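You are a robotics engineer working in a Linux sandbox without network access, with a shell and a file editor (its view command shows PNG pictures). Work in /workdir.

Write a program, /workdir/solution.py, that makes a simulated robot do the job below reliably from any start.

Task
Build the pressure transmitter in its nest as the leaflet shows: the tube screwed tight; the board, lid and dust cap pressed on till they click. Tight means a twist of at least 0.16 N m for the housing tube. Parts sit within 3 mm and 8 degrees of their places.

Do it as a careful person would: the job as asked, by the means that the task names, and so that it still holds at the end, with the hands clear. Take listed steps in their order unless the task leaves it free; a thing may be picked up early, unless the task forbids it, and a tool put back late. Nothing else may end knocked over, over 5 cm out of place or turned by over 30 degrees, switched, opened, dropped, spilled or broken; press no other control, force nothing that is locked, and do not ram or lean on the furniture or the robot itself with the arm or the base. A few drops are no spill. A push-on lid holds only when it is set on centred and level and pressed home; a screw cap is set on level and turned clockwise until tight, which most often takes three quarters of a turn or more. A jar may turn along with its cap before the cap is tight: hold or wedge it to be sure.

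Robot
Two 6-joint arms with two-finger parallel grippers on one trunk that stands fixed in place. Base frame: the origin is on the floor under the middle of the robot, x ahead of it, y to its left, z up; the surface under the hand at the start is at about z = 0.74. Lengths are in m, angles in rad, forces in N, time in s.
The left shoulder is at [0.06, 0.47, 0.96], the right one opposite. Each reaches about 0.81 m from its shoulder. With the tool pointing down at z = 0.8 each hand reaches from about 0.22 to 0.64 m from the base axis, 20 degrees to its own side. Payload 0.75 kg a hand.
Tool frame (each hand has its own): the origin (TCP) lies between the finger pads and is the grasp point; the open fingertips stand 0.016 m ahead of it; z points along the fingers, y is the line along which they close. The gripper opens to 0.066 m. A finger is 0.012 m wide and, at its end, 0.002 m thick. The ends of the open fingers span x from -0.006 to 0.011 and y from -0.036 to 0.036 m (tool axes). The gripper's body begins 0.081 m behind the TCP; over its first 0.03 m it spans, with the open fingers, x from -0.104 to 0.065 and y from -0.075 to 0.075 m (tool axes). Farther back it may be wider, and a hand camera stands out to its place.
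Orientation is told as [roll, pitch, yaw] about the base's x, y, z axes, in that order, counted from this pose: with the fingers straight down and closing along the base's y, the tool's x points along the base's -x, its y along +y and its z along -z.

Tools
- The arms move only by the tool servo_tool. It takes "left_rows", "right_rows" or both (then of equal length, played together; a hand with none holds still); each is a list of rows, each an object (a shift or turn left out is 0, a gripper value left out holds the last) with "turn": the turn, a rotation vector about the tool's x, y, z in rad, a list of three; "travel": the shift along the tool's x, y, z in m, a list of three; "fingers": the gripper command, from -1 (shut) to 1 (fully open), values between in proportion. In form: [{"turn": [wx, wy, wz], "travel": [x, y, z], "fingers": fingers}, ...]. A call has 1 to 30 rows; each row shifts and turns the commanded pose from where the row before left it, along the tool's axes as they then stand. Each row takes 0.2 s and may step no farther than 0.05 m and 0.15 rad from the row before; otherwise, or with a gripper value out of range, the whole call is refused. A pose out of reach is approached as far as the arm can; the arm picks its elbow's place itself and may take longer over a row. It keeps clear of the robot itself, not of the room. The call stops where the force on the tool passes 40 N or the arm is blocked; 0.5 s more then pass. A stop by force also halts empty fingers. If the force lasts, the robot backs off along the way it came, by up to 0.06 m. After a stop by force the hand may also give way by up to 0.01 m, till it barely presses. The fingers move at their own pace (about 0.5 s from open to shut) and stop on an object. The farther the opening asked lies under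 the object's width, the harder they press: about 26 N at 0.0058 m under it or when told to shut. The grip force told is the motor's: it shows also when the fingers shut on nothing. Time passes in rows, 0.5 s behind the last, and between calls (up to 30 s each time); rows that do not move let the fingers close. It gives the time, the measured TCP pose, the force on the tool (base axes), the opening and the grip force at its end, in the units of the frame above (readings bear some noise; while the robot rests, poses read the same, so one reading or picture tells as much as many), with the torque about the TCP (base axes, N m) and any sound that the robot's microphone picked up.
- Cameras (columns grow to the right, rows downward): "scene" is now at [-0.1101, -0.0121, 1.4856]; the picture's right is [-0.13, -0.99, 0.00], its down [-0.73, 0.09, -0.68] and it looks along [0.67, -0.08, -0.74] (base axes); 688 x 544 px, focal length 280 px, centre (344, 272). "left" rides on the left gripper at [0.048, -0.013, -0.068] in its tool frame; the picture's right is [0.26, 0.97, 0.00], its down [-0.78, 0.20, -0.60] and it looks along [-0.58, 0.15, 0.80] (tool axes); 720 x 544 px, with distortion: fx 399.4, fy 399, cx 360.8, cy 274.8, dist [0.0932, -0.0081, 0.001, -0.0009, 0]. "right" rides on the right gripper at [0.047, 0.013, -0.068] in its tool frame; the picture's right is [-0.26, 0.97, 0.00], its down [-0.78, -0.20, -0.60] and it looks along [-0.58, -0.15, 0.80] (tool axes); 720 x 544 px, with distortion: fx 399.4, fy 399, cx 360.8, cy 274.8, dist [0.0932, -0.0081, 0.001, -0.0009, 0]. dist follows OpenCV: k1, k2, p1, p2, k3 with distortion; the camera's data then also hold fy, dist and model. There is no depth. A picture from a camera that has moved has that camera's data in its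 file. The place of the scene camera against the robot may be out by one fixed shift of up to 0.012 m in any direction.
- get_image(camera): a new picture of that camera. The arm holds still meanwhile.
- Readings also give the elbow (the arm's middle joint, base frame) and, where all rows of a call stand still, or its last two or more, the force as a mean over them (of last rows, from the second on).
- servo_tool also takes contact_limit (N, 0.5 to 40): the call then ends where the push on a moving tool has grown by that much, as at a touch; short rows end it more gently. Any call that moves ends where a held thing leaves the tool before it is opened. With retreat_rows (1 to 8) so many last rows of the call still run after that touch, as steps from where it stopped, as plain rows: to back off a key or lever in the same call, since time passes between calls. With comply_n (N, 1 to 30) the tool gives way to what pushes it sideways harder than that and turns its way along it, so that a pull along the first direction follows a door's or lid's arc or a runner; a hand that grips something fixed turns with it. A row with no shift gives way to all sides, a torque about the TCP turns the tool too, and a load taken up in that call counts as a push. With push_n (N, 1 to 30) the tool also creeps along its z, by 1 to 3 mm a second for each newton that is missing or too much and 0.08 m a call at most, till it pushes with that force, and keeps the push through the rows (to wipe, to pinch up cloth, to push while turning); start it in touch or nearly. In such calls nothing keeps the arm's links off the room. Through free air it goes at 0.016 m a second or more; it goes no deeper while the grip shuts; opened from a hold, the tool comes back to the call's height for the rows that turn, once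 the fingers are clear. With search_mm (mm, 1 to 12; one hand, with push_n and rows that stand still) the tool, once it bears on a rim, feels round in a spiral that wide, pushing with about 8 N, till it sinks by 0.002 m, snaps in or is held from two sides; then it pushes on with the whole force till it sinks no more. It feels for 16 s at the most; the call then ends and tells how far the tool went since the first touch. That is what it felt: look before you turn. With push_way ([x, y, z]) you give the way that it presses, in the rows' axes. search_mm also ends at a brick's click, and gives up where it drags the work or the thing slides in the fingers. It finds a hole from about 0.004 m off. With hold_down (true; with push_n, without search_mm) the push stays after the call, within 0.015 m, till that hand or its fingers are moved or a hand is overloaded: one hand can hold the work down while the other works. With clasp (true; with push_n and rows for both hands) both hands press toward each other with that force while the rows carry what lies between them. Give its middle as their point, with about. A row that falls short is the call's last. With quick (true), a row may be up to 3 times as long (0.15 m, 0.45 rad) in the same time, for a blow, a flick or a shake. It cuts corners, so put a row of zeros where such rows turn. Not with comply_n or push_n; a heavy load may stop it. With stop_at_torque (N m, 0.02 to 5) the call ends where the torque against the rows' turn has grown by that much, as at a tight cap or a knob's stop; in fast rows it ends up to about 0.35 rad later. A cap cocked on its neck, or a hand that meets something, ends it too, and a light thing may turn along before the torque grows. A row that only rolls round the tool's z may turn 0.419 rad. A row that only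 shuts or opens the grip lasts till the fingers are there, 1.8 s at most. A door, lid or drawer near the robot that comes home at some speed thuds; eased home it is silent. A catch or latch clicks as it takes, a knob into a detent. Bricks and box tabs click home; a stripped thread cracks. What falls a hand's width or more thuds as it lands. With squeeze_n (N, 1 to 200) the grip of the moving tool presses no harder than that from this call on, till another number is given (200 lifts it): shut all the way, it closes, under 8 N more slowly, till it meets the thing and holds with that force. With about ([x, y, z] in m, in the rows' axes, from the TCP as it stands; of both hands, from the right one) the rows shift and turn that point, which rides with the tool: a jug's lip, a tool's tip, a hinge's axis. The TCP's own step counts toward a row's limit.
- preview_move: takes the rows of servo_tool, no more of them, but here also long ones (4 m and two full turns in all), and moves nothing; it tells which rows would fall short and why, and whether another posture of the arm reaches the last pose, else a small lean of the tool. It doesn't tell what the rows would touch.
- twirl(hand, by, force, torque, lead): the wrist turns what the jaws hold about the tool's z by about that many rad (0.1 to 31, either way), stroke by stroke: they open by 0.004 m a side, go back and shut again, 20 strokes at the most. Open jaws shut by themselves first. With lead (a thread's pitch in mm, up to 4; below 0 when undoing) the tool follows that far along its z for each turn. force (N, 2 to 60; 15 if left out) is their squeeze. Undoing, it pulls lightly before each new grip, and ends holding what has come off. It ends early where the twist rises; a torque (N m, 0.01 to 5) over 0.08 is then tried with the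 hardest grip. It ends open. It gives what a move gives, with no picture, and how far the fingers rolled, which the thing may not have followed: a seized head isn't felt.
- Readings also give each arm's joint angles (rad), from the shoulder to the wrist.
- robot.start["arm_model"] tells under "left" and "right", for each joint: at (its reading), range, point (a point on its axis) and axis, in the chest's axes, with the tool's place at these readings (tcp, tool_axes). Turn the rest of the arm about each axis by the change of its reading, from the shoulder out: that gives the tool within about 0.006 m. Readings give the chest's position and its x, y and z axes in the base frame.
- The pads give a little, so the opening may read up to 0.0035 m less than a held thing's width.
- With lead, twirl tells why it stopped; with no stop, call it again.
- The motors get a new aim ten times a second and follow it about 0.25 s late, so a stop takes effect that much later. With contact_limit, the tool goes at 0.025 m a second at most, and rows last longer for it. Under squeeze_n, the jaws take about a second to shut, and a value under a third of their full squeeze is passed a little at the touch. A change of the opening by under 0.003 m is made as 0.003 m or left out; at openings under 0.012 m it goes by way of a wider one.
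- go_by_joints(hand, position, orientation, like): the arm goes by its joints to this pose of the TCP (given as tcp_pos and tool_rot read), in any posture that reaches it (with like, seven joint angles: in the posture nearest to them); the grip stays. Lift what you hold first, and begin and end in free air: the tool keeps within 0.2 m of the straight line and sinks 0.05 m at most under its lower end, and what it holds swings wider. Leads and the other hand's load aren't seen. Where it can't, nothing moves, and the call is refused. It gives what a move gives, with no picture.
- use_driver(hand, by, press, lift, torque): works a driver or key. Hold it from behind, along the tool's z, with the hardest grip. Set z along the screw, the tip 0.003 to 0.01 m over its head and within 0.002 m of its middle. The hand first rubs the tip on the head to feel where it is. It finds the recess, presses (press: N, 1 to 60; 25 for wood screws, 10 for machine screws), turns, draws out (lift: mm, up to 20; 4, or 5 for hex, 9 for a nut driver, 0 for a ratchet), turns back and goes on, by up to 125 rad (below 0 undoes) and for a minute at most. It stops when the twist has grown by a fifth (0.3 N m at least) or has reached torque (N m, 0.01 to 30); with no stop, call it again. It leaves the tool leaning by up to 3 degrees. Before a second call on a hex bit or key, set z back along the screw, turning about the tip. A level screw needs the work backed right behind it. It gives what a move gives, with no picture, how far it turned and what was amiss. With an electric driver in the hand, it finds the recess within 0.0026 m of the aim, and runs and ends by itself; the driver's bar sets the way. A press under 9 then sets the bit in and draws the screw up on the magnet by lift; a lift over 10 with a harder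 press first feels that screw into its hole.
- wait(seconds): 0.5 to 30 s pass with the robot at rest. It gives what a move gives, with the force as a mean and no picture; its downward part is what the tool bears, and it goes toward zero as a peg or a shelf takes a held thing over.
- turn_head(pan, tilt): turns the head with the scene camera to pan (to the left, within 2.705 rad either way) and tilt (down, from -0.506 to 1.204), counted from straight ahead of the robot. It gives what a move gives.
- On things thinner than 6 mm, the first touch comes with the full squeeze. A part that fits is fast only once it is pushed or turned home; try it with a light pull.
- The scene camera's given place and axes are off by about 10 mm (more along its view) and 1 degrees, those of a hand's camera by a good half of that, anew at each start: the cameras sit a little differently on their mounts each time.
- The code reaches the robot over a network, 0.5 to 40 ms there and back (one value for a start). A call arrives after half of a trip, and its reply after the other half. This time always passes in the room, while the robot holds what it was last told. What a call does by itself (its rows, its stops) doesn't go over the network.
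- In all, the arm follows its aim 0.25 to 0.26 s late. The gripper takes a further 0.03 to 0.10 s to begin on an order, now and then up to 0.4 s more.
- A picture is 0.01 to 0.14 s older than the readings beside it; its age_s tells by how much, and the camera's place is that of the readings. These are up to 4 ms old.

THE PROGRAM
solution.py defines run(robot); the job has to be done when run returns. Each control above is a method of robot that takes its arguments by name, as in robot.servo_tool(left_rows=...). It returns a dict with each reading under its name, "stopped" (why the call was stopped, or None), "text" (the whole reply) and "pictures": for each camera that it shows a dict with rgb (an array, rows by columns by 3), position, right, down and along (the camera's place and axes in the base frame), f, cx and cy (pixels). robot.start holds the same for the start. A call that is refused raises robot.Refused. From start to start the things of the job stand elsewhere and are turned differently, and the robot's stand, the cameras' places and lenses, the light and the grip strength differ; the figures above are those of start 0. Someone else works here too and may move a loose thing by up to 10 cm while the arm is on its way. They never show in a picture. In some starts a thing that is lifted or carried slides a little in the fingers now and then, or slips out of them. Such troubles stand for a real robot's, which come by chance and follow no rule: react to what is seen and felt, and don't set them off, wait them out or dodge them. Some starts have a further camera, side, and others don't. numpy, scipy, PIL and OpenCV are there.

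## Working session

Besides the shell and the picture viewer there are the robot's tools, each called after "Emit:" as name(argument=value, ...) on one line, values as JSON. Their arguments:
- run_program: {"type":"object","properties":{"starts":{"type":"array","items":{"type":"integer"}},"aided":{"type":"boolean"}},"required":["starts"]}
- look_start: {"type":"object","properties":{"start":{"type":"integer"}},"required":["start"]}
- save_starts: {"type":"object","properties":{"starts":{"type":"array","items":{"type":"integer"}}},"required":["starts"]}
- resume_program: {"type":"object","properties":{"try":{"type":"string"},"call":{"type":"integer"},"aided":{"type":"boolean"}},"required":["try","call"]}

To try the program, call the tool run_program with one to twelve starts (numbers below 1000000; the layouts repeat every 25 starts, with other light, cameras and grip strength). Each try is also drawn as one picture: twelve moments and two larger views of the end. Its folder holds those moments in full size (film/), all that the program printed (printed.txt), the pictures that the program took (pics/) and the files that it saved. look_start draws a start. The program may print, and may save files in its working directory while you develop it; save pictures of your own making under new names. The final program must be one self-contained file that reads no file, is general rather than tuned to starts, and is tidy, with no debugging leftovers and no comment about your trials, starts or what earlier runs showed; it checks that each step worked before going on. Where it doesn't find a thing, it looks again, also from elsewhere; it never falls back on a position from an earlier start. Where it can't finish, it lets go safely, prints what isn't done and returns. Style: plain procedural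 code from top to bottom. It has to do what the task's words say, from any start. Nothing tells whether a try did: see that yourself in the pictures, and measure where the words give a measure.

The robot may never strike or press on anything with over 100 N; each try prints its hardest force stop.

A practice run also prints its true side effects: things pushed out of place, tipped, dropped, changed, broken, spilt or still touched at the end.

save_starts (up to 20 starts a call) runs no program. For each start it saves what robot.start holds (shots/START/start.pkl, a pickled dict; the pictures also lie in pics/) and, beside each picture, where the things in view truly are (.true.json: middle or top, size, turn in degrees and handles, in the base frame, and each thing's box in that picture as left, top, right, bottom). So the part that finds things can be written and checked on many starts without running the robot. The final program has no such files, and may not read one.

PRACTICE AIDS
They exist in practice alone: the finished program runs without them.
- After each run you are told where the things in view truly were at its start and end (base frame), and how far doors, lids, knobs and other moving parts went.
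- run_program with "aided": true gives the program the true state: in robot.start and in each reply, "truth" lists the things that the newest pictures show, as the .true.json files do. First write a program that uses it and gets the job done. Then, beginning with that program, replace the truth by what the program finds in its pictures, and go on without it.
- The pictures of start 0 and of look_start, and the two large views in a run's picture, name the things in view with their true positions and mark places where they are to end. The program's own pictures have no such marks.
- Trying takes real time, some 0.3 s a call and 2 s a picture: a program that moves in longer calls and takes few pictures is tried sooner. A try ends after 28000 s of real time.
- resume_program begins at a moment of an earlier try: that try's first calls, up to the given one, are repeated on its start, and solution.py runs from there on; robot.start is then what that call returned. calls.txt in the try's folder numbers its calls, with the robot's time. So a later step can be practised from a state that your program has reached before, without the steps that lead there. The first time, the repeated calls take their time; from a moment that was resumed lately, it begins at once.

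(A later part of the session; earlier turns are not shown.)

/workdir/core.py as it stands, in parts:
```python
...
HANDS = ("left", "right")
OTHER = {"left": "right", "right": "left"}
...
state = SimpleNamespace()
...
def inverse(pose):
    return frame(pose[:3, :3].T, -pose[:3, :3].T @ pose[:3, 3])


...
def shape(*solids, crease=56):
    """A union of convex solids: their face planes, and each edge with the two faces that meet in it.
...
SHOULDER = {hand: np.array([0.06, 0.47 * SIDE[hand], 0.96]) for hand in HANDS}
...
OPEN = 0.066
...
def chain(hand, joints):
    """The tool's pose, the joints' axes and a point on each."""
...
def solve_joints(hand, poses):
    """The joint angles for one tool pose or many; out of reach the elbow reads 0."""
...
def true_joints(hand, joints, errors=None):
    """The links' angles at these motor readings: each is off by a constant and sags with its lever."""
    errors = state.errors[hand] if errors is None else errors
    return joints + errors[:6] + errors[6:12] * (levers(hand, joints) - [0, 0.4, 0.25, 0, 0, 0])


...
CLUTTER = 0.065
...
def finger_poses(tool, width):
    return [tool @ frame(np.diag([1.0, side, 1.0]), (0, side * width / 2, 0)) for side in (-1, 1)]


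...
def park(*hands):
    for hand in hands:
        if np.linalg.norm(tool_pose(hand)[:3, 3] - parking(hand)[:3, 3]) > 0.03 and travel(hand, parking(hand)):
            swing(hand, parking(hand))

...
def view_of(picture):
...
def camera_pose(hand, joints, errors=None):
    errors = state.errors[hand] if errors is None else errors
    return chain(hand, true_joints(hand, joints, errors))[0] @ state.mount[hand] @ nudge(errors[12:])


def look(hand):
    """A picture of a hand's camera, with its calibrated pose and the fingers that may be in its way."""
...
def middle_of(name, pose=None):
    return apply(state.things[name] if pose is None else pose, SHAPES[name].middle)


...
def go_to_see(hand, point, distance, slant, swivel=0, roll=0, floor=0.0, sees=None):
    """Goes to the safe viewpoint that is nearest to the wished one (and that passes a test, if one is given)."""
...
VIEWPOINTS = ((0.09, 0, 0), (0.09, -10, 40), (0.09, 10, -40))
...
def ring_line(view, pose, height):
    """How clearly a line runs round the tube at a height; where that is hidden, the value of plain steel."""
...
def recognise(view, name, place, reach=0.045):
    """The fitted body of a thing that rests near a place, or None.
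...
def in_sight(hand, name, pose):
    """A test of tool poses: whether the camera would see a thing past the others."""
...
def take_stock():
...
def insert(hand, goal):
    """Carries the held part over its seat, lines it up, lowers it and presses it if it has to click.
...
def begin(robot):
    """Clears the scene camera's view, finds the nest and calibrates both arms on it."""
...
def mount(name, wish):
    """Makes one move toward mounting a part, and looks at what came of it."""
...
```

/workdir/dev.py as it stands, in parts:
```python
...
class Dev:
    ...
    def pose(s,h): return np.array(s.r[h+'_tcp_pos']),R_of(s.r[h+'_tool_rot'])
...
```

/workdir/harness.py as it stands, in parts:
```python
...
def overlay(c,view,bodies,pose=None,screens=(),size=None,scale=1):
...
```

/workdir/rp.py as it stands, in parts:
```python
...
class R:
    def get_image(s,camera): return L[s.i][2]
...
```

```bash
cd /workdir && cp core.py solution.py; cat src/60_find.py src/45_colour.py; grep -n "tube" runs/057_start98/log.txt | head -20; ls runs/056_start98/pics | grep png | tr '\n' ' '
```

```text
# ---------------------------------------------------------------- finding the loose things

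LOOSE = ("holder", "carrier", "cap", "lid", "cell", "tube", "port")
ON_HOLDER = {"gasket": shift(10 * MM, 0, 30 * MM), "board": shift(45 * MM, 0, 22.2 * MM)}
# The distance, slant and swivel from which a hand looks at a thing.
VIEWPOINTS = ((0.09, 0, 0), (0.09, -10, 40), (0.09, 10, -40))


def things_but(*names):
    return [(name, pose) for name, pose in state.things.items() if name not in names]


def on_bench(name):
    return apply(state.things[name], SHAPES[name].corners)[:, 2].min() < BENCH + 5 * MM


def in_furniture(name, pose):
    return height_at(state.furniture, middle_of(name, pose)) > 0


def at_rest(name, pose, slide, swivel):
    """The unknown pose of a resting thing. It may slide and swivel, and roll about its axis if it leans."""
    axes = frame(turn([0, 0, np.arctan2(pose[1, 2], pose[0, 2])]), middle_of(name, pose))
    rolls, turns = leaning(pose) and name in PERIOD, leaning(pose) or name in PERIOD
    return unknown(name, pose, (slide, slide, 1, swivel if rolls else 0.6, 0.6, swivel if turns else 0.01), axes)


def ring_line(view, pose, height):
    """How clearly a line runs round the tube at a height; where that is hidden, the value of plain steel."""
    angles, eye = np.arange(0, 360, 4) * DEG, view.pose[:3, 3]
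    outward = np.c_[np.cos(angles), np.sin(angles), 0 * angles]
    ring = apply(pose, 20.4 * MM * outward + height * UP)
    seen = ((outward @ pose[:3, :3].T) * (eye - ring)).sum(1) > 0.3 * np.linalg.norm(eye - ring, axis=1)
    for name, place in [("finger", finger) for finger in view.fingers] + things_but("tube"):
        seen &= ~hidden(name, place, eye, ring, 3 * MM)
    seen &= in_picture(view, pixels_of(view, ring))
    if seen.sum() < 8:
        return 0.007
    pixels = pixels_of(view, ring[seen, None] + np.arange(-4, 4.1, 0.4)[:, None] * MM * pose[:3, 2])
    light = np.log(cv2.remap(view.image, pixels.astype(np.float32), None, cv2.INTER_LINEAR).mean(2) + 10)
    return np.abs(light[:, 3:-3] - (light[:, :-6] + light[:, 6:]) / 2).mean(0).max()


def is_real(view, body):
    """Whether enough of a fitted body shows. The tube mirrors the mat, but has to show its collar at the right end."""
    if body.count < 25 or in_furniture(body.name, body.pose):
        return False
    if body.name == "tube":
        return body.support > 0.42 and ring_line(view, body.pose, 11.7 * MM) > 2 * ring_line(view, body.pose, 68.3 * MM)
    return body.support > 0.55


def recognise(view, name, place, reach=0.045):
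    """The fitted body of a thing that rests near a place, or None.

    Streaks of light on the tube look like its edges, so it is also tried to both sides of where it seems to be.
    """
    spotted = spot(view, name, place, np.array([reach, reach]), (1 + (name == "holder")) * MM, RESTS[name])
    guesses, bodies, others, best = [], [], things_but(name), spotted[0][0]
    for score, pose in [pair for pair in spotted if pair[0] > max(0.1, best - 0.45)]:
        rolls = (-20, 0, 20) if name == "port" and lean_of(pose) > 2 else (0,)
        guesses += [(score, *aligned(view, name, pose @ spin(roll * DEG), (0,), 32, others)) for roll in rolls]
    for score, _, pose in sorted(guesses, key=lambda guess: -guess[1] - 0.1 * guess[0])[:12]:
        turns = (-8, -4, 0, 4, 8) if name in PERIOD or leaning(pose) else (0,)
        pose = aligned(view, name, pose, turns, 12, others)[1]
        for aside in range(-18, 19, 3) if name == "tube" and leaning(pose) and score > best - 0.1 else (0,):
            body = at_rest(name, shift(*np.cross(pose[:3, 2], UP) * aside * MM) @ pose, 6, 8)
            fit([view], [body], (5, 4, 3, 2, 2), others)
            if is_real(view, body):
                bodies.append((body.support + 0.2 * score + 0.12 * np.log(body.count), body))
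    return max(bodies, key=lambda pair: pair[0], default=(0, None))[1]


def in_sight(hand, name, pose):
    """A test of tool poses: whether the camera would see a thing past the others."""
    points = apply(pose, SHAPES[name].corners[::5])

    def sees(tool):
        eye, others = (tool @ state.mount[hand])[:3, 3], things_but(name, *ON_HOLDER) + [("plate", shift(z=BENCH))]
        return np.any([hidden(other, place, eye, points) for other, place in others], 0).mean() < 0.15
    return sees


def nearer_hand(point):
    return min(HANDS, key=lambda hand: np.linalg.norm(point - SHOULDER[hand]) + 9 * (hand in state.held))


def examine(name, rough, wish=VIEWPOINTS[0]):
    """Looks closely at the place where a thing seems to be. If it is there, notes its pose and returns the view."""
    point = middle_of(name, rough)
    hand = nearer_hand(point)
    park(OTHER[hand])
    if not (go_to_see(hand, point, *wish, floor=CLUTTER, sees=in_sight(hand, name, rough))
            or go_to_see(hand, point, *wish, floor=CLUTTER)):
        return None
    view = look(hand)
    riders = [n for n in ON_HOLDER if name == "holder" and n in state.on_holder]
    for rider in riders:
        state.things.pop(rider, None)
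    body = recognise(view, name, point)
    if body:
        state.things[name] = body.pose
    for rider in riders if name in state.things else ():
        state.things[rider] = state.things[name] @ ON_HOLDER[rider]
    return body and view


def candidates(view, name):
    """The places at which the scene camera may be seeing a thing, the likeliest first."""
    found = []
    for score, pose in spot_in_scene(view, name, RESTS[name]):
        if score > 0.2 and all(np.linalg.norm(middle_of(name, pose) - middle_of(name, p)) > 0.04 for p in found):
            found.append(pose)
    return found[:3]


def scan(name, point, wish):
    """Looks over the patch round a point with a hand's camera, and examines what seems to be the thing."""
    hand = nearer_hand(point)
    park(OTHER[hand])
    if not go_to_see(hand, point, 0.2, -10, wish[2], floor=CLUTTER):
        return None
    for score, pose in spot(look(hand), name, point, np.array([0.14, 0.14]), 2 * MM, RESTS[name], 2):
        if score > 0.25 and not in_furniture(name, pose):
            return examine(name, pose, wish)
    return None


def find(name, last=None):
    """Searches for a thing: where the scene camera points, round its last place, then over the bench patch by patch."""
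    last = state.things.pop(name, last)
    park(*HANDS)
    places = candidates(survey(), name)
    for wish in VIEWPOINTS:
        for pose in places:
            if view := examine(name, pose, wish):
                return view
        if last is not None and (view := scan(name, middle_of(name, last) * [1, 1, 0] + BENCH * UP, wish)):
            return view
    for wish, x, y in itertools.product(VIEWPOINTS, (0.29, 0.55), (0.0, 0.2, -0.2, 0.4, -0.4, 0.6, -0.6)):
        if view := scan(name, np.array([x, y, BENCH]), wish):
            return view
    raise Stuck(f"the {name} was not found")


def take_stock():
    view = survey()
    for name in LOOSE:
        for pose in candidates(view, name)[:1]:
            state.things[name] = pose
    for name in sorted(LOOSE, key=lambda n: (n != "holder", -middle_of(n)[1] if n in state.things else 9)):
        if name not in state.things or not examine(name, state.things[name]):
            find(name)


def check_bench():
    """Makes sure by the scene camera that the loose things are still where they were, and follows any that is not."""
    park(*HANDS)
    view = survey()
    for name in [name for name in LOOSE if name not in state.built]:
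        lean = min(RESTS[name], key=lambda rest: abs(rest * DEG - lean_of(state.things[name])))
        score = spot(view, name, middle_of(name), np.array([0.018, 0.018]), 3 * MM, [lean])[0][0]
        if score < 0.3 and on_bench(name) and not examine(name, state.things[name]):
            find(name)

# ---------------------------------------------------------------- spotting things by their colour

COLOUR = {"nest": "blue or steel", "holder": "white or green", "tube": "steel", "port": "steel", "lid": "black",
          "cell": "white", "carrier": "orange", "cap": "red", "gasket": "green", "board": "green", "mouth": "black"}
# The turn about its axis after which a thing looks the same (0 for a round one), in degrees.
PERIOD = {"nest": 180, "holder": 360, "port": 60, "carrier": 180, "board": 180}
# The leans at which a thing can rest on the bench, in degrees, the likeliest first.
RESTS = {"nest": [0], "holder": [0], "port": [0, 61, 90, 110, 143], "gasket": [0], "cell": [0, 90, 180],
         "carrier": [0, 130], "board": [90], "tube": [90.6, 0, 180], "lid": [0, 61, 138], "cap": [0, 92, 180]}


def colour_masks(view):
    """Where each colour is seen. Colours are judged against the green mat, which takes the light's tint out."""
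    image = view.image + 4
    greenish = (image[..., 1] > 1.15 * image[..., 0]) & (image[..., 1] > 1.05 * image[..., 2]) & (image[..., 1] > 50)
    logs = np.log(image / (np.median(image[greenish], 0) if greenish.any() else 128))
    red, blue, light = logs[..., 0] - logs[..., 1], logs[..., 2] - logs[..., 1], logs.mean(2)
    grey = (red > 0.16) & (red < 0.7) & (blue < 0.4)
    masks = {"mat": (np.abs(red) < 0.16) & (np.abs(blue) < 0.16) & (light > -0.9) & (light < 0.4),
             "steel": grey * np.where(light > -1.1, 1, 0.5), "black": (light < -0.9) & (red < 0.8) & (red > -0.1),
             "white": grey * np.clip((light + 0.3) / 0.5, 0, 1), "blue": (blue > 0.4) & (red < 0.2),
             "orange": (red > 0.7) & (blue < -0.3 * red), "red": (red > 0.8) & (blue >= -0.3 * red),
             "green": (red < 0.1) & (blue < -0.14) & (light < -0.2)}
    return {name: mask.astype(np.float32) for name, mask in masks.items()}


def resting(name, lean, yaw, place):
    """The pose of a thing that lies on the bench with its middle over a place."""
    pose = spin(yaw) @ frame(turn([lean * DEG, 0, 0] if name in ("board", "carrier") else [0, lean * DEG, 0]))
    lowest = apply(pose, SHAPES[name].corners)[:, 2].min()
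    return shift(*(place[:2] - apply(pose, SHAPES[name].middle)[:2]), BENCH - lowest) @ pose


def middle_of(name, pose=None):
    return apply(state.things[name] if pose is None else pose, SHAPES[name].middle)


def leaning(pose):
    return abs(pose[2, 2]) < 0.95


def shadow(view, name, pose, corner, cell, size, height):
    """What a thing covers of a level plane, as the camera sees it."""
    eye, mask = view.pose[:3, 3], np.zeros(size, np.uint8)
    for solid in SHAPES[name].solids:
        rays = apply(pose, solid) - eye
        cells = (eye[:2] + rays[:, :2] * (height - eye[2]) / np.minimum(rays[:, 2:], -5 * MM) - corner) / cell
        cv2.fillConvexPoly(mask, cv2.convexHull(np.rint(cells[:, ::-1] * 8).astype(np.int32)), 1, shift=3)
    return mask


def from_above(view, images, corner, cell, size, height):
    """Lays pictures out on a level plane."""
    grid = np.moveaxis(np.indices(size), 0, -1) * cell + corner
    pixels = pixels_of(view, np.dstack([grid, np.full(size, height)])).astype(np.float32)
    return [cv2.remap(image, pixels, None, cv2.INTER_LINEAR) for image in images]


def match_colour(view, name, poses, others, height, centre, reach, cell, peaks):
    """Slides a thing in each of these poses around a centre, and scores it by its colour and the mat around it."""
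    rim = 1.8 * SHAPES[name].radius + 10 * MM
    size, corner = tuple((2 * (np.array(reach) + rim) / cell).astype(int)), centre[:2] - reach - rim
    own = np.max([view.masks[colour] for colour in COLOUR[name].split(" or ")], 0)
    own, mat, seen = from_above(view, [own, view.masks["mat"], getattr(view, "bench", np.ones_like(own))],
                                corner, cell, size, height)
    for other, pose in others + [("finger", finger) for finger in view.fingers]:
        seen *= 1 - cv2.dilate(shadow(view, other, pose, corner, cell, size, height), disc_of(2 * cell, cell))
    found, side = [], int(2 * rim / cell)
    for pose in poses:
        inside = shadow(view, name, pose, centre[:2] - rim, cell, (side, side), height)
        around = cv2.dilate(inside, disc_of(5 * MM + 2 * cell, cell)) - cv2.dilate(inside, disc_of(cell, cell))
        within, beside = (lambda image, t=t: cv2.matchTemplate(image, t / np.float32(t.sum()), cv2.TM_CCORR)
                          for t in (inside, around))
        scores = (within(own * seen) / np.maximum(within(seen), 0.7)
                  - 0.5 * beside((own + 1 - mat) * seen) / np.maximum(beside(seen), 0.7))
        for _ in range(peaks):
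            peak = np.unravel_index(scores.argmax(), scores.shape)
            found.append((scores[peak], shift(*(np.array(peak) * cell - reach)) @ pose))
            cv2.circle(scores, (int(peak[1]), int(peak[0])), int(0.03 / cell), -9, -1)
    return found


def spot(view, name, centre, reach, cell, leans, peaks=1):
    """The (score, pose) pairs of the ways that a thing may rest around a centre, the best first.

    A tube that stands mirrors the mat all round, and is known by its dark mouth.
    """
    if not hasattr(view, "masks"):
        view.masks = colour_masks(view)
    poses, ends, others = [], [], things_but(name)
    for lean in leans:
        period = PERIOD.get(name, 0) if lean % 180 == 0 else 360
        (ends if name == "tube" and not period else poses).extend(
            resting(name, lean, yaw * DEG, centre) for yaw in range(0, period or 1, 15))
    found = match_colour(view, name, poses, others, BENCH + 0.012, centre, reach, cell, peaks)
    if ends:
        top = shift(*centre[:2], BENCH + 0.08)
        for score, mouth in match_colour(view, "mouth", [top], others, top[2, 3], centre, reach, cell, peaks):
            found += [(0.8 * score, mouth @ inverse(top) @ end) for end in ends]
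    return sorted(found, key=lambda pair: -pair[0])


def survey():
    """A picture of the scene camera. Its bench mask leaves out the robot and what stands around the mat."""
    view = view_of(state.robot.get_image(camera="scene")["pictures"]["scene"])
    view.pose = shift(*state.scene_shift) @ view.pose
    view.masks = colour_masks(view)
    scale = view.focal[0] / 0.95
    other = cv2.medianBlur((view.masks["mat"] == 0).astype(np.uint8), 5)
    labels = cv2.connectedComponents(cv2.morphologyEx(other, cv2.MORPH_OPEN, disc_of(0.04 * scale, 1)))[1]
    large = np.bincount(labels.ravel()) > (0.25 * scale) ** 2
    view.bench = 1 - cv2.dilate(((labels > 0) & large[labels]).astype(np.float32), disc_of(0.006 * scale, 1))
    return view


def map_furniture(view):
    """All that hides the far part of the mat counts as standing there; from its foot it rises like the leaflet."""
    free = from_above(view, [view.bench], MAP_CORNER, CELL, MAP_SIZE, BENCH)[0] > 0.5
    free[:int(0.55 / CELL)] = True
    depth = cv2.distanceTransform((~free).astype(np.uint8), cv2.DIST_L2, 5) * CELL
    state.furniture = np.where(free, 0, np.minimum(0.08 + 2.7 * depth, 0.28)).astype(np.float32)
    state.furniture[:int(PLATE_FRONT / CELL)] = PLATE_HEIGHT


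def spot_in_scene(view, name, leans):
    """Spots a thing anywhere on the mat. The mat's side edges are easily mistaken for one, and come last."""
    found = spot(view, name, np.array([0.47, 0, 0]), np.array([0.29, 0.63]), 3 * MM, leans, 3)
    return sorted(found, key=lambda pair: max(abs(pair[1][1, 3]) - 0.45, 0) - pair[0])


def aimed(hand, point, distance, slant, swivel, roll):
    """The tool pose from which a hand's camera has a point in its middle, this far beyond the fingers."""
    tool = slanted(bearing(hand, point) + swivel * DEG, slant * DEG) @ spin(roll * DEG)
    tool[:3, 3] = point - tool[:3, :3] @ apply(state.mount[hand], [0, 0, 0.084 + distance])
    return tool


def go_to_see(hand, point, distance, slant, swivel=0, roll=0, floor=0.0, sees=None):
    """Goes to the safe viewpoint that is nearest to the wished one (and that passes a test, if one is given)."""
    changes = sorted(itertools.product((0, 0.025, 0.05, 0.09, 0.14, 0.2), (0, -10, 10, -20, 20, 30),
                                       (0, -15, 15, -30, 30, -50, 50)),
                     key=lambda c: c[0] / 0.025 + abs(c[1]) / 9 + abs(c[2]) / 16)
    poses = np.array([aimed(hand, point, distance + d, slant + s, swivel + w, roll) for d, s, w in changes])
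    heights = height_map(beside=OTHER[hand], floor=floor)
    if opening(hand) < OPEN - 3 * MM:
        set_fingers(hand, OPEN)
    safe = reachable(hand, poses) & (headroom(heights, poses, moving_points(hand), 15 * MM) > 12 * MM)
    for pose in itertools.islice(filter(sees or (lambda _: True), poses[safe]), 3):
        if travel(hand, pose):
            return True
    return False
5:58 examine   tube True [354.88 -77.19 759.09] lean 91 TRUE [356 -79 761] yaw 151.0 tilt 91
14:tube     [ 0.36 -0.08  0.76] [-1.12  1.81 -1.91] lean 90.9/91 dyaw -0.3
251:342 plan   tube cost 10.50 left relay False q [-1.21  0.91  1.27  0.77  0.58 -1.27] [-1.13  0.86  1.29  1.18  0.91  1.27] w40 skew 0.00
252:346 resight   tube True [354.14 -76.91 759.29] lean 91 TRUE [356 -79 761] yaw 151.0 tilt 91
253:348 resight   tube True [354.4  -76.93 759.34] lean 91 TRUE [356 -79 761] yaw 151.0 tilt 91
345:445 inspect  True tube rel [ 0.3 -0.2  4.3 -1.1  1.   0. ] sup 0.88 TRUE [450   0 830] yaw -180.0 tilt 0
402:543 screw_tube  True 
403:549 inspect  True tube rel [ 0.1 -0.1  0.1 -0.6  1.3 -0. ] sup 0.91 TRUE [450   0 825] yaw 178.0 tilt 0
404:549 fasten  True tube
405:549 note_built   tube
406:== checkpoint tube after call 549
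523:END ['port', 'gasket', 'cell', 'carrier', 'board', 'tube', 'lid', 'cap'] 708 calls 1213 s; clock 1025.5
000_left.png 000_right.png 000_scene.png 004_scene.png 006_left.png 008_left.png 011_left.png 013_left.png 016_left.png 018_left.png 021_left.png 023_left.png 026_left.png 031_right.png 033_right.png 036_right.png 038_right.png 041_right.png 043_right.png 046_right.png 048_right.png 051_right.png 055_scene.png 056_scene.png 058_left.png 061_left.png 063_left.png 066_left.png 071_right.png 074_right.png 076_right.png 080_scene.png 084_left.png 086_left.png 107_left.png 108_right.png 119_left.png 120_right.png 147_left.png 148_right.png 154_scene.png 157_left.png 159_left.png 178_left.png 179_right.png 185_left.png 186_right.png 196_left.png 197_right.png 203_scene.png 206_right.png 208_right.png 228_right.png 229_left.png 236_right.png 237_left.png 250_left.png 251_right.png 256_scene.png 259_left.png 261_left.png 281_left.png 282_right.png 294_left.png 295_right.png 310_left.png 311_right.png 316_scene.png 319_left.png 321_left.png 341_left.png 342_right.png 352_left.png 353_right.png 374_left.png 375_right.png 381_scene.png 384_right.png 386_right.png 407_right.png 408_left.png 412_right.png 413_left.png 469_left.png 470_right.png 666_left.png 667_right.png 858_left.png 859_right.png 
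```

```bash
cd /workdir && cat src/40_vision.py; cat pic.py
```

```text
# ---------------------------------------------------------------- fitting shapes to pictures

def project(view, points):
    """The pixels of points that are given in the camera's frame."""
    depth = np.maximum(points[..., 2], MM)
    x, y = np.clip(points[..., 0] / depth, -2, 2), np.clip(points[..., 1] / depth, -2, 2)
    k1, k2, p1, p2, _ = view.dist
    r = x * x + y * y
    scale = 1 + k1 * r + k2 * r * r
    return np.stack([x * scale + 2 * p1 * x * y + p2 * (r + 2 * x * x),
                     y * scale + p1 * (r + 2 * y * y) + 2 * p2 * x * y], -1) * view.focal + view.centre


def pixels_of(view, points):
    return project(view, apply(inverse(view.pose), points))


def in_picture(view, pixels):
    return ((pixels > 5) & (pixels < np.array(view.rgb.shape[1::-1]) - 6)).all(1)


def on_plane(view, pixels, height):
    """Where the rays through these pixels meet a level plane."""
    flat = ((np.array(pixels, float) - view.centre) / view.focal).reshape(-1, 1, 2)
    flat = cv2.undistortPoints(flat, np.eye(3), view.dist)[:, 0]
    rays = np.c_[flat, np.ones(len(flat))] @ view.pose[:3, :3].T
    return view.pose[:3, 3] + rays * ((height - view.pose[2, 3]) / np.minimum(rays[:, 2:], -0.02))


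def view_of(picture):
    left, _, right = np.linalg.svd(np.c_[picture["right"], picture["down"], picture["along"]])
    image = cv2.GaussianBlur(picture["rgb"].astype(np.float32), (0, 0), 0.7)
    soft = cv2.GaussianBlur(image, (0, 0), 1.0)
    return SimpleNamespace(rgb=picture["rgb"], image=image, pose=frame(left @ right, picture["position"]),
                           slopes=(cv2.Sobel(soft, -1, 1, 0) / 8, cv2.Sobel(soft, -1, 0, 1) / 8),
                           focal=np.array([picture["f"], picture.get("fy", picture["f"])]),
                           centre=np.array([picture["cx"], picture["cy"]]),
                           dist=np.array(picture.get("dist", np.zeros(5)), float), fingers=[])


def camera_pose(hand, joints, errors=None):
    errors = state.errors[hand] if errors is None else errors
    return chain(hand, true_joints(hand, joints, errors))[0] @ state.mount[hand] @ nudge(errors[12:])


def look(hand):
    """A picture of a hand's camera, with its calibrated pose and the fingers that may be in its way."""
    view = view_of(state.robot.get_image(camera=hand)["pictures"][hand])
    view.hand, view.width = hand, opening(hand)
    view.joints = solve_joints(hand, view.pose @ inverse(state.mount[hand]))
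    view.tool = chain(hand, true_joints(hand, view.joints))[0]
    view.pose = camera_pose(hand, view.joints)
    view.fingers = finger_poses(view.tool, view.width) + finger_poses(tool_pose(OTHER[hand]), opening(OTHER[hand]))
    return view


def hidden(name, pose, eye, points, margin=0.0):
    """Which points a shape hides from an eye."""
    solid, back = SHAPES[name], inverse(pose)
    eye, rays = apply(back, eye), apply(back, points) - apply(back, eye)
    length = np.linalg.norm(rays, axis=1)
    covered = np.zeros(len(points), bool)
    near = np.linalg.norm(np.cross(rays, solid.middle - eye), axis=1) < (solid.radius + margin) * length
    for planes in solid.planes if near.any() else ():
        rate = rays[near] @ planes[:, :3].T
        crossing = -(planes[:, :3] @ eye + planes[:, 3] - margin + 2e-5) / np.where(np.abs(rate) < 1e-12, 1e-12, rate)
        enter, leave = np.where(rate < 0, crossing, -9).max(1), np.where(rate >= 0, crossing, 9).min(1)
        covered[near] |= (enter < leave) & (leave > 0) & (enter < 1 - 0.2 * MM / length[near])
    return covered


def outline(view, name, pose, others=(), gap=3.0):
    """Points along the edges of a shape that a camera can see, and the edges' directions."""
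    solid, eye = SHAPES[name], view.pose[:3, 3]
    facing = solid.faces[..., :3] @ apply(inverse(pose), eye) + solid.faces[..., 3] > 0
    ends = apply(pose, solid.ends[(facing[:, 0] != facing[:, 1]) | (solid.sharp & facing.any(1))])
    seen = apply(inverse(view.pose), ends)
    length = np.linalg.norm(np.diff(project(view, seen), axis=1)[:, 0], axis=1) * (seen[..., 2].min(1) > 0.015)
    total = np.cumsum(length)
    along = np.arange(gap / 2, length.sum() - 1e-6, gap)
    edge = np.searchsorted(total, along)
    ways = ends[edge, 1] - ends[edge, 0]
    points = ends[edge, 1] - ways * ((total[edge] - along) / length[edge])[:, None]
    keep = in_picture(view, pixels_of(view, points))
    screens = [(name, pose, 0)] + [(n, p, 0) for n, p in others] + [("finger", p, 0.5 * MM) for p in view.fingers]
    for screen, place, margin in screens:
        keep[keep] = ~hidden(screen, place, eye, points[keep], margin)
    return points[keep], ways[keep] / np.linalg.norm(ways[keep], axis=1)[:, None]


def edge_pixels(view, points, ways):
    """The pixels of edge points and the directions across the edges."""
    pixels = pixels_of(view, points)
    along = pixels_of(view, points + 0.1 * MM * ways) - pixels
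    along /= np.linalg.norm(along, axis=1)[:, None] + 1e-12
    return pixels, np.c_[-along[:, 1], along[:, 0]]


def snap(view, pixels, across, reach):
    """How far from each pixel the best edge of the picture lies, and how clear it is (0 to 1)."""
    steps = np.arange(-reach - 1, reach + 1.01, 0.5)
    colours = 0
    for aside in (-1.3, 0, 1.3):
        grid = (pixels + aside * across[:, ::-1] * [1, -1])[:, None] + across[:, None] * steps[:, None]
        colours = colours + cv2.remap(view.image, grid.astype(np.float32), None, cv2.INTER_CUBIC,
                                      borderMode=cv2.BORDER_REPLICATE) / 3
    slope = np.linalg.norm(colours[:, 2:] - colours[:, :-2], axis=2)
    before, here, after = slope[:, :-2], slope[:, 1:-1], slope[:, 2:]
    merit = np.sqrt(here) * np.exp(-0.8 * (steps[2:-2] / reach) ** 2) * ((here >= before) & (here > after))
    best = np.arange(len(pixels)), merit.argmax(1)
    a, b, c = before[best], here[best], after[best]
    clear = np.clip((b - 3) / 6, 0, 1) * (merit[best] > 0)
    return np.where(clear > 0, steps[2:-2][best[1]] + 0.25 * (a - c) / np.minimum(a - 2 * b + c, -1e-6), 0), clear


def edge_strength(gx, gy, across):
    """How well the picture's slopes tell of an edge that runs the expected way (0 to 1)."""
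    right = np.linalg.norm(gx * across[..., :1] + gy * across[..., 1:], axis=-1)
    wrong = np.linalg.norm(gx * across[..., 1:] - gy * across[..., :1], axis=-1)
    return np.maximum(right - 1.5 * wrong, 0) / (right + 4)


def best_shift(view, pixels, across, reach, step=2):
    """The shift in the picture that lays these edges best on its own, and how well (0 to 1)."""
    if len(pixels) < 10:
        return np.zeros(2), 0.0
    steps = np.arange(-(reach // step), reach // step + 1) * step
    shifts = np.stack(np.meshgrid(steps, steps), -1).reshape(-1, 1, 2)
    at = np.clip(np.rint(pixels).astype(int) + shifts, 0, np.array(view.rgb.shape[1::-1]) - 1)
    scores = edge_strength(*(slope[at[..., 1], at[..., 0]] for slope in view.slopes), across).mean(1)
    return shifts[scores.argmax(), 0], scores.max()


def aligned(view, name, pose, turns=(-6, -3, 0, 3, 6), reach=12, others=()):
    """Turns and shifts a resting thing till its edges lie best on those of the picture. Returns (score, pose)."""
    middle, found = apply(pose, SHAPES[name].middle), []
    for angle in turns:
        turned = about(middle, spin(angle * DEG)) @ pose
        pixel_shift, score = best_shift(view, *edge_pixels(view, *outline(view, name, turned, others, 5)), reach)
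        found.append((score, shift(*(on_plane(view, [pixels_of(view, middle) + pixel_shift], middle[2])[0] - middle))
                      @ turned))
    return max(found, key=lambda pair: pair[0])


def unknown(name, pose, spread, axes=None):
    """A pose to be fitted. The spread (3 mm, 3 degrees) tells how far it may be off along and about the axes."""
    if axes is None:
        axes = frame(place=apply(pose, SHAPES[name].middle))
    return SimpleNamespace(name=name, start=pose, pose=pose, axes=axes, change=np.zeros(6),
                           spread=np.array(spread, float) * np.repeat([MM, DEG], 3))


def displace(body, change):
    body.change, body.pose = change, body.axes @ nudge(change) @ inverse(body.axes) @ body.start


def edge_rates(view, points, across, axes):
    """How fast edge points cross their edges in the picture as they move along and about the axes."""
    here = pixels_of(view, points)
    rate = np.stack([((pixels_of(view, points + 1e-6 * e) - here) * across).sum(1) * 1e6 for e in np.eye(3)], 1)
    return np.c_[rate @ axes[:3, :3], np.cross(points - axes[:3, 3], rate) @ axes[:3, :3]]


def fit(views, bodies, reaches=(8, 5, 3, 2, 2), screens=(), camera_spread=(0.5, 0.15)):
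    """Fits bodies and cameras together to the edges in the pictures.

    Each body gets its pose, the count of its edge points in view, the share of them that was found (support) and
    the covariance of its change. Returns the cameras with theirs.
    """
    cameras = [unknown(None, v.pose, np.repeat(camera_spread, 3), v.pose) for v in views]
    views = [SimpleNamespace(**vars(v)) for v in views]
    every = cameras + bodies
    slots = [slice(6 * i, 6 * i + 6) for i in range(len(every))]
    for reach in reaches:
        prior = np.concatenate([u.spread for u in every]) ** -2
        normal, pull = np.diag(prior), -prior * np.concatenate([u.change for u in every])
        for body in bodies:
            body.count, body.support = 0, 0.0
        for (view, camera, own), (body, slot) in itertools.product(zip(views, cameras, slots),
                                                                   zip(bodies, slots[len(views):])):
            view.pose = camera.pose
            others = [(b.name, b.pose) for b in bodies if b is not body] + list(screens)
            points, ways = outline(view, body.name, body.pose, others)
            if len(points) == 0:
                continue
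            pixels, across = edge_pixels(view, points, ways)
            offset, clear = snap(view, pixels, across, reach)
            rates = np.zeros((len(points), len(prior)))
            rates[:, own] = -edge_rates(view, points, across, camera.axes)
            rates[:, slot] = edge_rates(view, points, across, body.axes)
            weight = clear / (1 + (offset / (0.2 * reach + 0.1)) ** 2) / 2
            normal += rates.T @ (rates * weight[:, None])
            pull += rates.T @ (weight * offset)
            body.count += len(points)
            body.support += np.sum((clear > 0.1) & (np.abs(offset) < 1.0))
        covariance = np.linalg.inv(normal)
        step = covariance @ pull
        for u, slot in zip(every, slots):
            displace(u, u.change + step[slot])
            u.covariance = covariance[slot, slot]
    for body in bodies:
        body.support /= max(body.count, 1)
    return cameras


def likely_changes(views, body, screens, scale, count):
    """Draws many changes of a body's pose, and gives those that lay its edges best on the pictures' own."""
    steps, rates, profiles = np.arange(-60, 61), [np.zeros((1, 6))], [np.zeros((1, 121))]
    for view in views:
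        points, ways = outline(view, body.name, body.pose, screens, 6)
        if len(points):
            pixels, across = edge_pixels(view, points, ways)
            grid = (pixels[:, None] + across[:, None] * steps[:, None]).astype(np.float32)
            profiles.append(edge_strength(*(cv2.remap(s, grid, None, cv2.INTER_LINEAR) for s in view.slopes),
                                          across[:, None]))
            rates.append(edge_rates(view, points, across, body.axes))
    rates, profiles = np.vstack(rates), np.vstack(profiles)
    draws = np.random.default_rng(0).normal(size=(5000, 6)) * scale
    offsets = (draws * body.spread) @ rates.T
    scores = profiles[np.arange(len(rates)), np.clip(np.rint(offsets).astype(int), -60, 60) + 60].mean(1)
    best = []
    for _ in range(count):
        best.append(scores.argmax())
        scores[np.abs(offsets - offsets[best[-1]]).mean(1) < 2.5] = -1
    return body.change + draws[best] * body.spread


def sought(views, body, screens):
    """The body, fitted from the best of several starts within its spread."""
    tries = []
    for change in likely_changes(views, body, screens, 1.0, 4):
        one = SimpleNamespace(**vars(body))
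        displace(one, change)
        displace(one, likely_changes(views, one, screens, 0.25, 1)[0])
        fit(views, [one], (4, 3, 2, 2), screens, (0.2, 0.05))
        tries.append(one)
    return max(tries, key=lambda one: one.support - 0.004 * np.sum((one.change / one.spread) ** 2))
"""pic.py cols size scale run:call[:x:y]... -> v/a.png (hand pictures turned by 180 degrees)"""
import sys,cv2,numpy as np,pickle
def fetch(run,call):
    f=open(f'/workdir/runs/{run}/replies.pkl','rb')
    for i in range(call+1): n,k,r=pickle.load(f)
    return k['camera'],r['pictures'][k['camera']],r
if __name__=='__main__':
    cols,w,s=int(sys.argv[1]),int(sys.argv[2]),float(sys.argv[3]);ims=[]
    for a in sys.argv[4:]:
        a=a.split(':');cam,p,_=fetch(a[0],int(a[1]));im=p['rgb'][...,::-1]
        if cam!='scene': im=im[::-1,::-1]
        x,y=(int(a[2]),int(a[3])) if len(a)>2 else (360,270)
        if w:
            im=cv2.copyMakeBorder(np.ascontiguousarray(im),300,300,300,300,cv2.BORDER_CONSTANT)[300+y-w//2:300+y+w//2,300+x-w//2:300+x+w//2]
        else: im=cv2.copyMakeBorder(np.ascontiguousarray(im),0,0,0,720-im.shape[1],cv2.BORDER_CONSTANT)
        im=cv2.resize(im,None,fx=s,fy=s,interpolation=cv2.INTER_CUBIC)
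        cv2.putText(im,':'.join(a[:2]),(5,18),0,0.6,(0,255,255),2);ims.append(im)
    while len(ims)%cols: ims.append(ims[0]*0)
    cv2.imwrite('v/a.png',np.vstack([np.hstack(ims[i:i+cols]) for i in range(0,len(ims),cols)]))
```

```bash
cd /workdir && cat > pp.py <<'E'
"""pp.py cols scale run name... -> v/a.png from saved pics"""
import sys,cv2,numpy as np
cols,s,run=int(sys.argv[1]),float(sys.argv[2]),sys.argv[3];ims=[]
for n in sys.argv[4:]:
    im=cv2.imread(f'runs/{run}/pics/{n}.png')
    if 'scene' not in n: im=im[::-1,::-1]
    im=cv2.copyMakeBorder(np.ascontiguousarray(im),0,0,0,720-im.shape[1],cv2.BORDER_CONSTANT);im=cv2.resize(im,None,fx=s,fy=s,interpolation=cv2.INTER_AREA)
    cv2.putText(im,n,(5,18),0,.6,(0,255,255),2);ims.append(im)
while len(ims)%cols: ims.append(ims[0]*0)
cv2.imwrite('v/a.png',np.vstack([np.hstack(ims[i:i+cols]) for i in range(0,len(ims),cols)]))
E
python3 pp.py 3 0.8 056_start98 066_left 074_right 076_right 384_right 386_right 407_right 408_left 469_left 470_right
```

```text
(no output)
```

View /workdir/v/a.png

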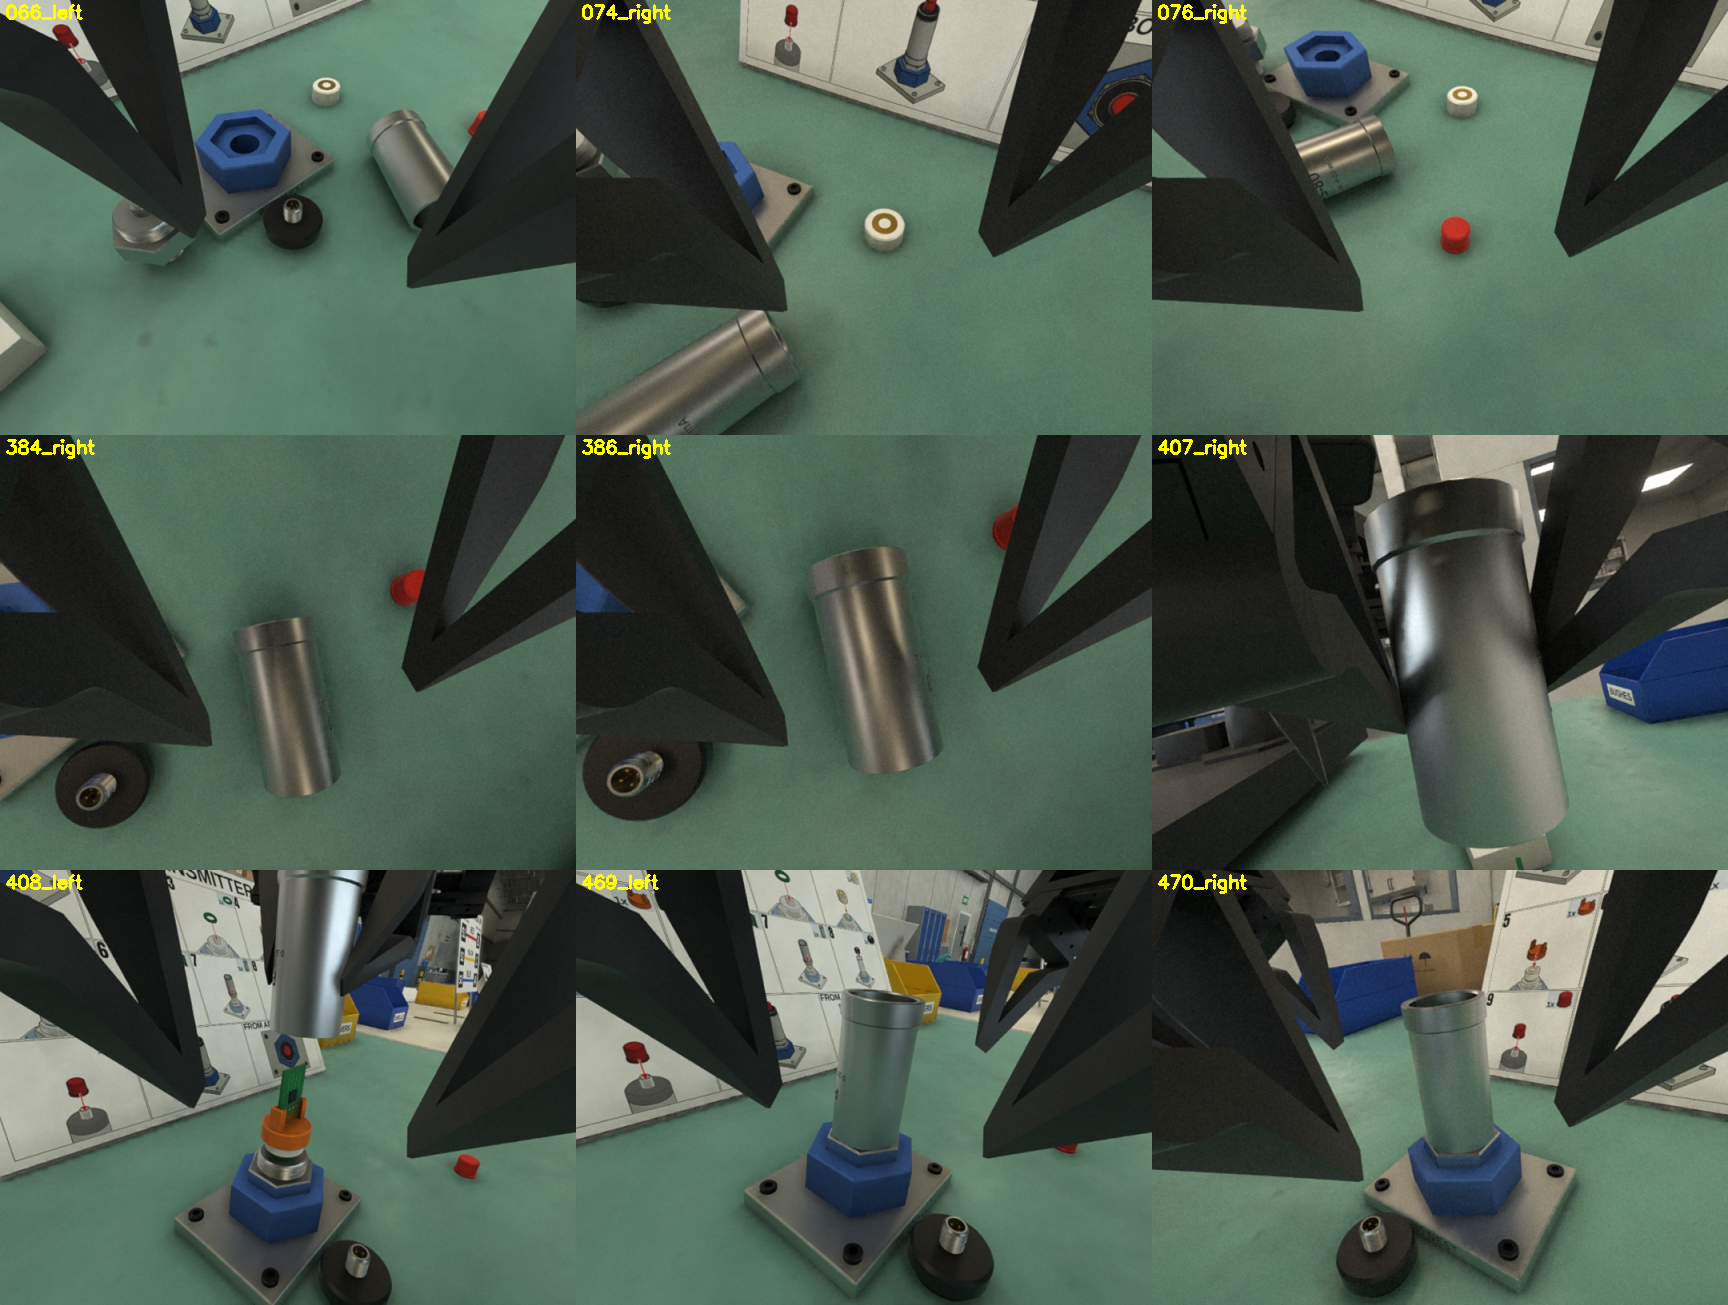

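```bash
cd /workdir && python3 pp.py 2 1.2 056_start98 071_right 063_left && cat > t43.py <<'E'
import glob,json,cv2,numpy as np,core as c,pickle,harness as H
from core import *
np.set_printoptions(precision=3,suppress=True,linewidth=200)
n,d=pickle.load(open('runs/057_start98/ck_stock.pkl','rb'));vars(c.state).update(d);true=state.things.pop('tube')
def load(f,hand):
    j=json.load(open(f+'.json'));j['rgb']=cv2.imread(f+'.png')[...,::-1].copy();v=view_of(j)
    v.hand,v.width=hand,OPEN;v.joints=solve_joints(hand,v.pose@inverse(state.mount[hand]));v.tool=chain(hand,true_joints(hand,v.joints))[0];v.pose=camera_pose(hand,v.joints);v.fingers=finger_poses(v.tool,v.width);return v
ims=[]
for n in '071_right 384_right 386_right'.split():
    v=load(f'runs/056_start98/pics/{n}',n.split('_')[1])
    b=recognise(v,'tube',middle_of('tube',true));print(n,b and (round(b.support,2),b.count,b.pose[:3,2],middle_of('tube',b.pose),np.round(ring_line(v,b.pose,.0117),3),np.round(ring_line(v,b.pose,.0683),3)),true[:3,2],middle_of('tube',true))
    if b: ims.append(H.overlay(c,v,[('tube',b.pose)],size=320,scale=2))
cv2.imwrite('v/b.png',np.hstack(ims))
E
python3 t43.py
```

```text
071_right (np.float64(0.75), 221, array([ 0.879, -0.476, -0.011]), array([ 0.344, -0.072,  0.76 ]), np.float32(0.14), np.float32(0.014)) [-0.872  0.489 -0.015] [ 0.355 -0.077  0.759]
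384_right (np.float64(0.77), 270, array([-0.871,  0.492, -0.022]), array([ 0.355, -0.077,  0.759]), np.float32(0.205), np.float32(0.019)) [-0.872  0.489 -0.015] [ 0.355 -0.077  0.759]
386_right (np.float64(0.7), 298, array([-0.871,  0.492, -0.019]), array([ 0.355, -0.078,  0.759]), np.float32(0.218), np.float32(0.016)) [-0.872  0.489 -0.015] [ 0.355 -0.077  0.759]
```

View /workdir/v/b.png

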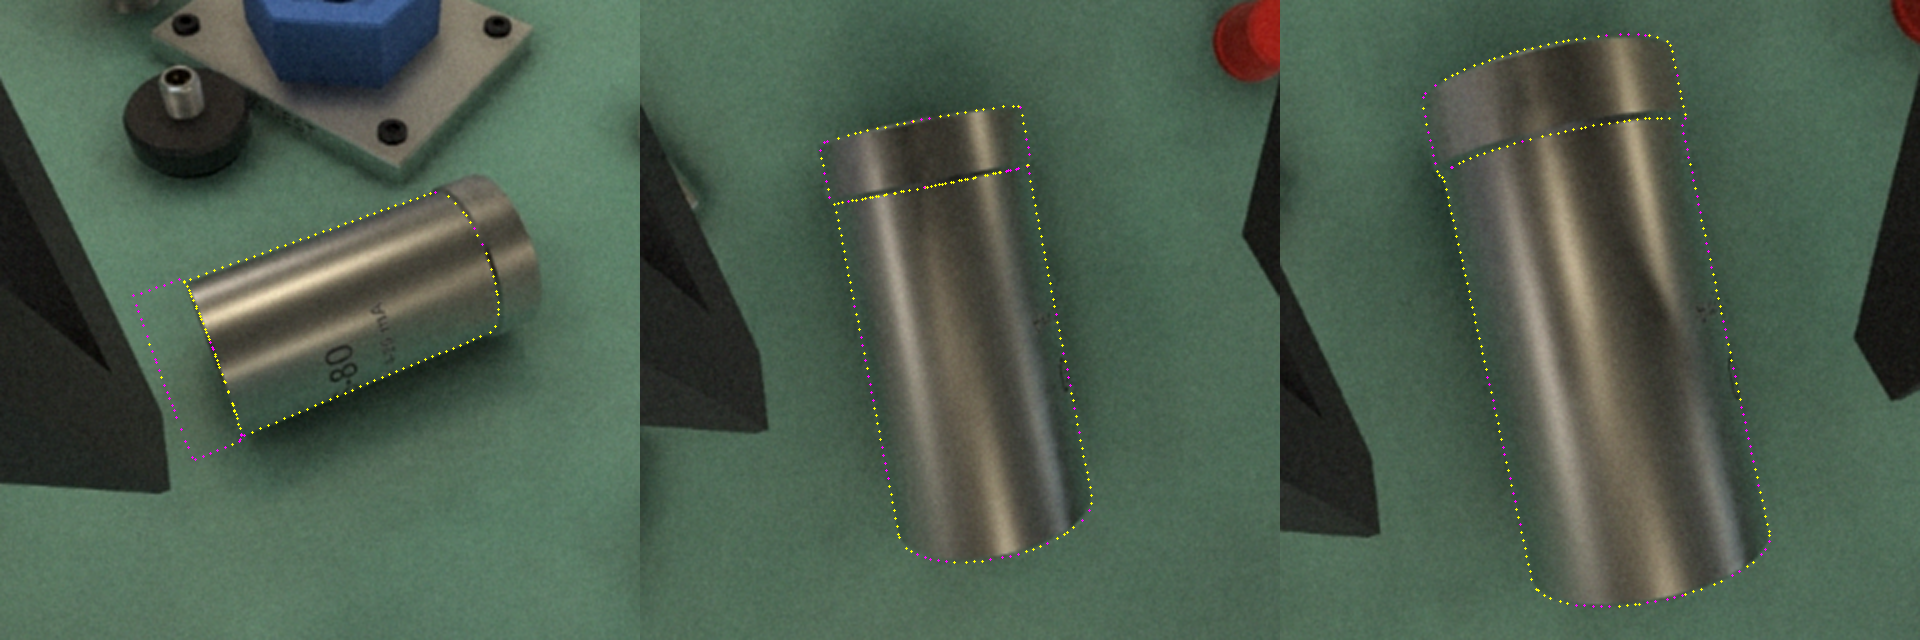

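```bash
cd /workdir && ls runs/057_start98/pics | grep png | head -50 | tr '\n' ' '; echo; grep -n get_image runs/057_start98/calls.txt | head -40 | awk '{printf "%s ",$1}'; echo; ls -d runs/*/ck_stock.pkl | wc -l; for d in runs/04[0-9]* runs/05*; do echo -n "$(basename $d):$(ls $d/pics 2>/dev/null | grep -c png):$(ls $d/ck_stock.pkl 2>/dev/null | wc -l) "; done; df -h . | tail -1; nproc
```

```text
000_left.png 000_right.png 000_scene.png 004_scene.png 006_left.png 008_left.png 011_left.png 013_left.png 016_left.png 018_left.png 021_left.png 023_left.png 026_left.png 031_right.png 033_right.png 036_right.png 038_right.png 041_right.png 043_right.png 046_right.png 048_right.png 051_right.png 055_scene.png 056_scene.png 058_left.png 061_left.png 064_left.png 067_left.png 072_right.png 075_right.png 077_right.png 081_scene.png 084_left.png 087_left.png 113_left.png 114_right.png 123_left.png 124_right.png 152_left.png 153_right.png 159_scene.png 161_left.png 164_left.png 167_left.png 186_left.png 187_right.png 195_left.png 196_right.png 208_left.png 209_right.png 
4:4 6:6 8:8 10:10 12:12 14:14 16:16 18:18 20:20 22:22 26:26 28:28 30:30 32:32 34:34 36:36 38:38 40:40 42:42 45:45 46:46 48:48 50:50 52:52 54:54 58:58 60:60 62:62 65:65 68:68 70:70 93:93 94:94 103:103 104:104 129:129 130:130 135:135 137:137 140:140 
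88
040_start10:0:0 040_start11:0:0 040_start13:0:0 040_start15:0:0 040_start16:0:0 040_start17:0:0 041_start10:0:1 041_start11:0:1 041_start12:0:1 041_start13:0:1 041_start15:0:1 041_start9:0:1 042_start66:0:0 042_start67:0:0 042_start68:0:0 042_start69:0:0 042_start71:0:0 042_start72:0:0 043_start18:0:0 043_start19:0:1 043_start23:0:1 043_start24:0:1 043_start69:0:1 043_start71:0:1 044_start69:0:0 045_start69:0:0 046_start18:0:1 046_start69:0:1 046_start75:0:1 046_start76:0:1 046_start77:0:1 046_start78:0:1 046_start79:0:1 046_start82:0:1 046_start91:0:1 046_start92:0:1 047_start92:0:0 048_start92:0:0 049_start40:0:1 049_start41:0:1 049_start42:0:1 049_start43:0:1 049_start44:0:1 049_start46:0:1 049_start47:0:1 049_start48:0:1 049_start49:0:1 049_start92:0:1 050_start48:0:0 051_start48:0:1 051_start50:0:1 051_start51:0:1 051_start52:0:1 051_start53:0:1 051_start54:0:1 051_start55:0:1 051_start56:0:1 051_start57:0:1 051_start58:0:1 051_start59:0:1 051_start60:0:1 052_start61:0:1 052_start62:0:1 052_start63:0:1 052_start64:0:1 052_start65:0:1 052_start70:0:1 052_start73:0:1 052_start74:0:1 052_start80:0:1 052_start81:0:1 052_start83:0:1 052_start84:0:1 053_start21:0:1 053_start22:0:1 053_start60:0:1 053_start62:0:1 053_start65:0:1 053_start70:0:1 053_start80:0:1 053_start81:0:1 053_start85:0:1 053_start86:0:1 053_start87:0:1 053_start88:0:1 054_start21:0:0 055_start21:31:0 056_start100:111:0 056_start101:122:0 056_start102:127:0 056_start89:121:0 056_start90:111:0 056_start93:115:0 056_start94:93:0 056_start95:129:0 056_start96:121:0 056_start97:2126:0 056_start98:89:0 056_start99:111:0 057_start94:166:1 057_start97:115:1 057_start98:112:1 058_start98:0:0 059_start98:16:0 /dev/vda        252G  8.1G   74G  10% /
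2
```

```bash
cd /workdir && cat > exp.py <<'E'
import sys; sys.path.insert(0,'/workdir')
import core as c, harness as H, numpy as np, pickle, traceback
from core import *
def run(robot):
    state.robot=robot
    try:
        begin(robot);take_stock()
        r=robot.get_image(camera='scene');t=r['truth'];t=t['things'] if isinstance(t,dict) else t
        truth={H.NAMES.get(x['name']):x for x in t};out=[]
        pose=state.things['tube'];point=middle_of('tube')
        for hand in HANDS:
            if np.linalg.norm(point-SHOULDER[hand])>0.68: continue
            park(OTHER[hand])
            for wish in VIEWPOINTS+((0.09,25,0),(0.14,-10,-20)):
                if go_to_see(hand,point,*wish,floor=CLUTTER,sees=in_sight(hand,'tube',pose)):
                    v=look(hand);out.append({k:x for k,x in vars(v).items() if k not in('image','slopes','masks')})
        pickle.dump((out,dict(state.things),state.furniture,truth),open('tubeviews.pkl','wb'))
        print(len(out),point.round(3),pose[:3,2].round(2),truth.get('tube',{}).get('yaw'))
    except Exception: traceback.print_exc()
E
cp exp.py solution.py
```

```text
(no output)
```

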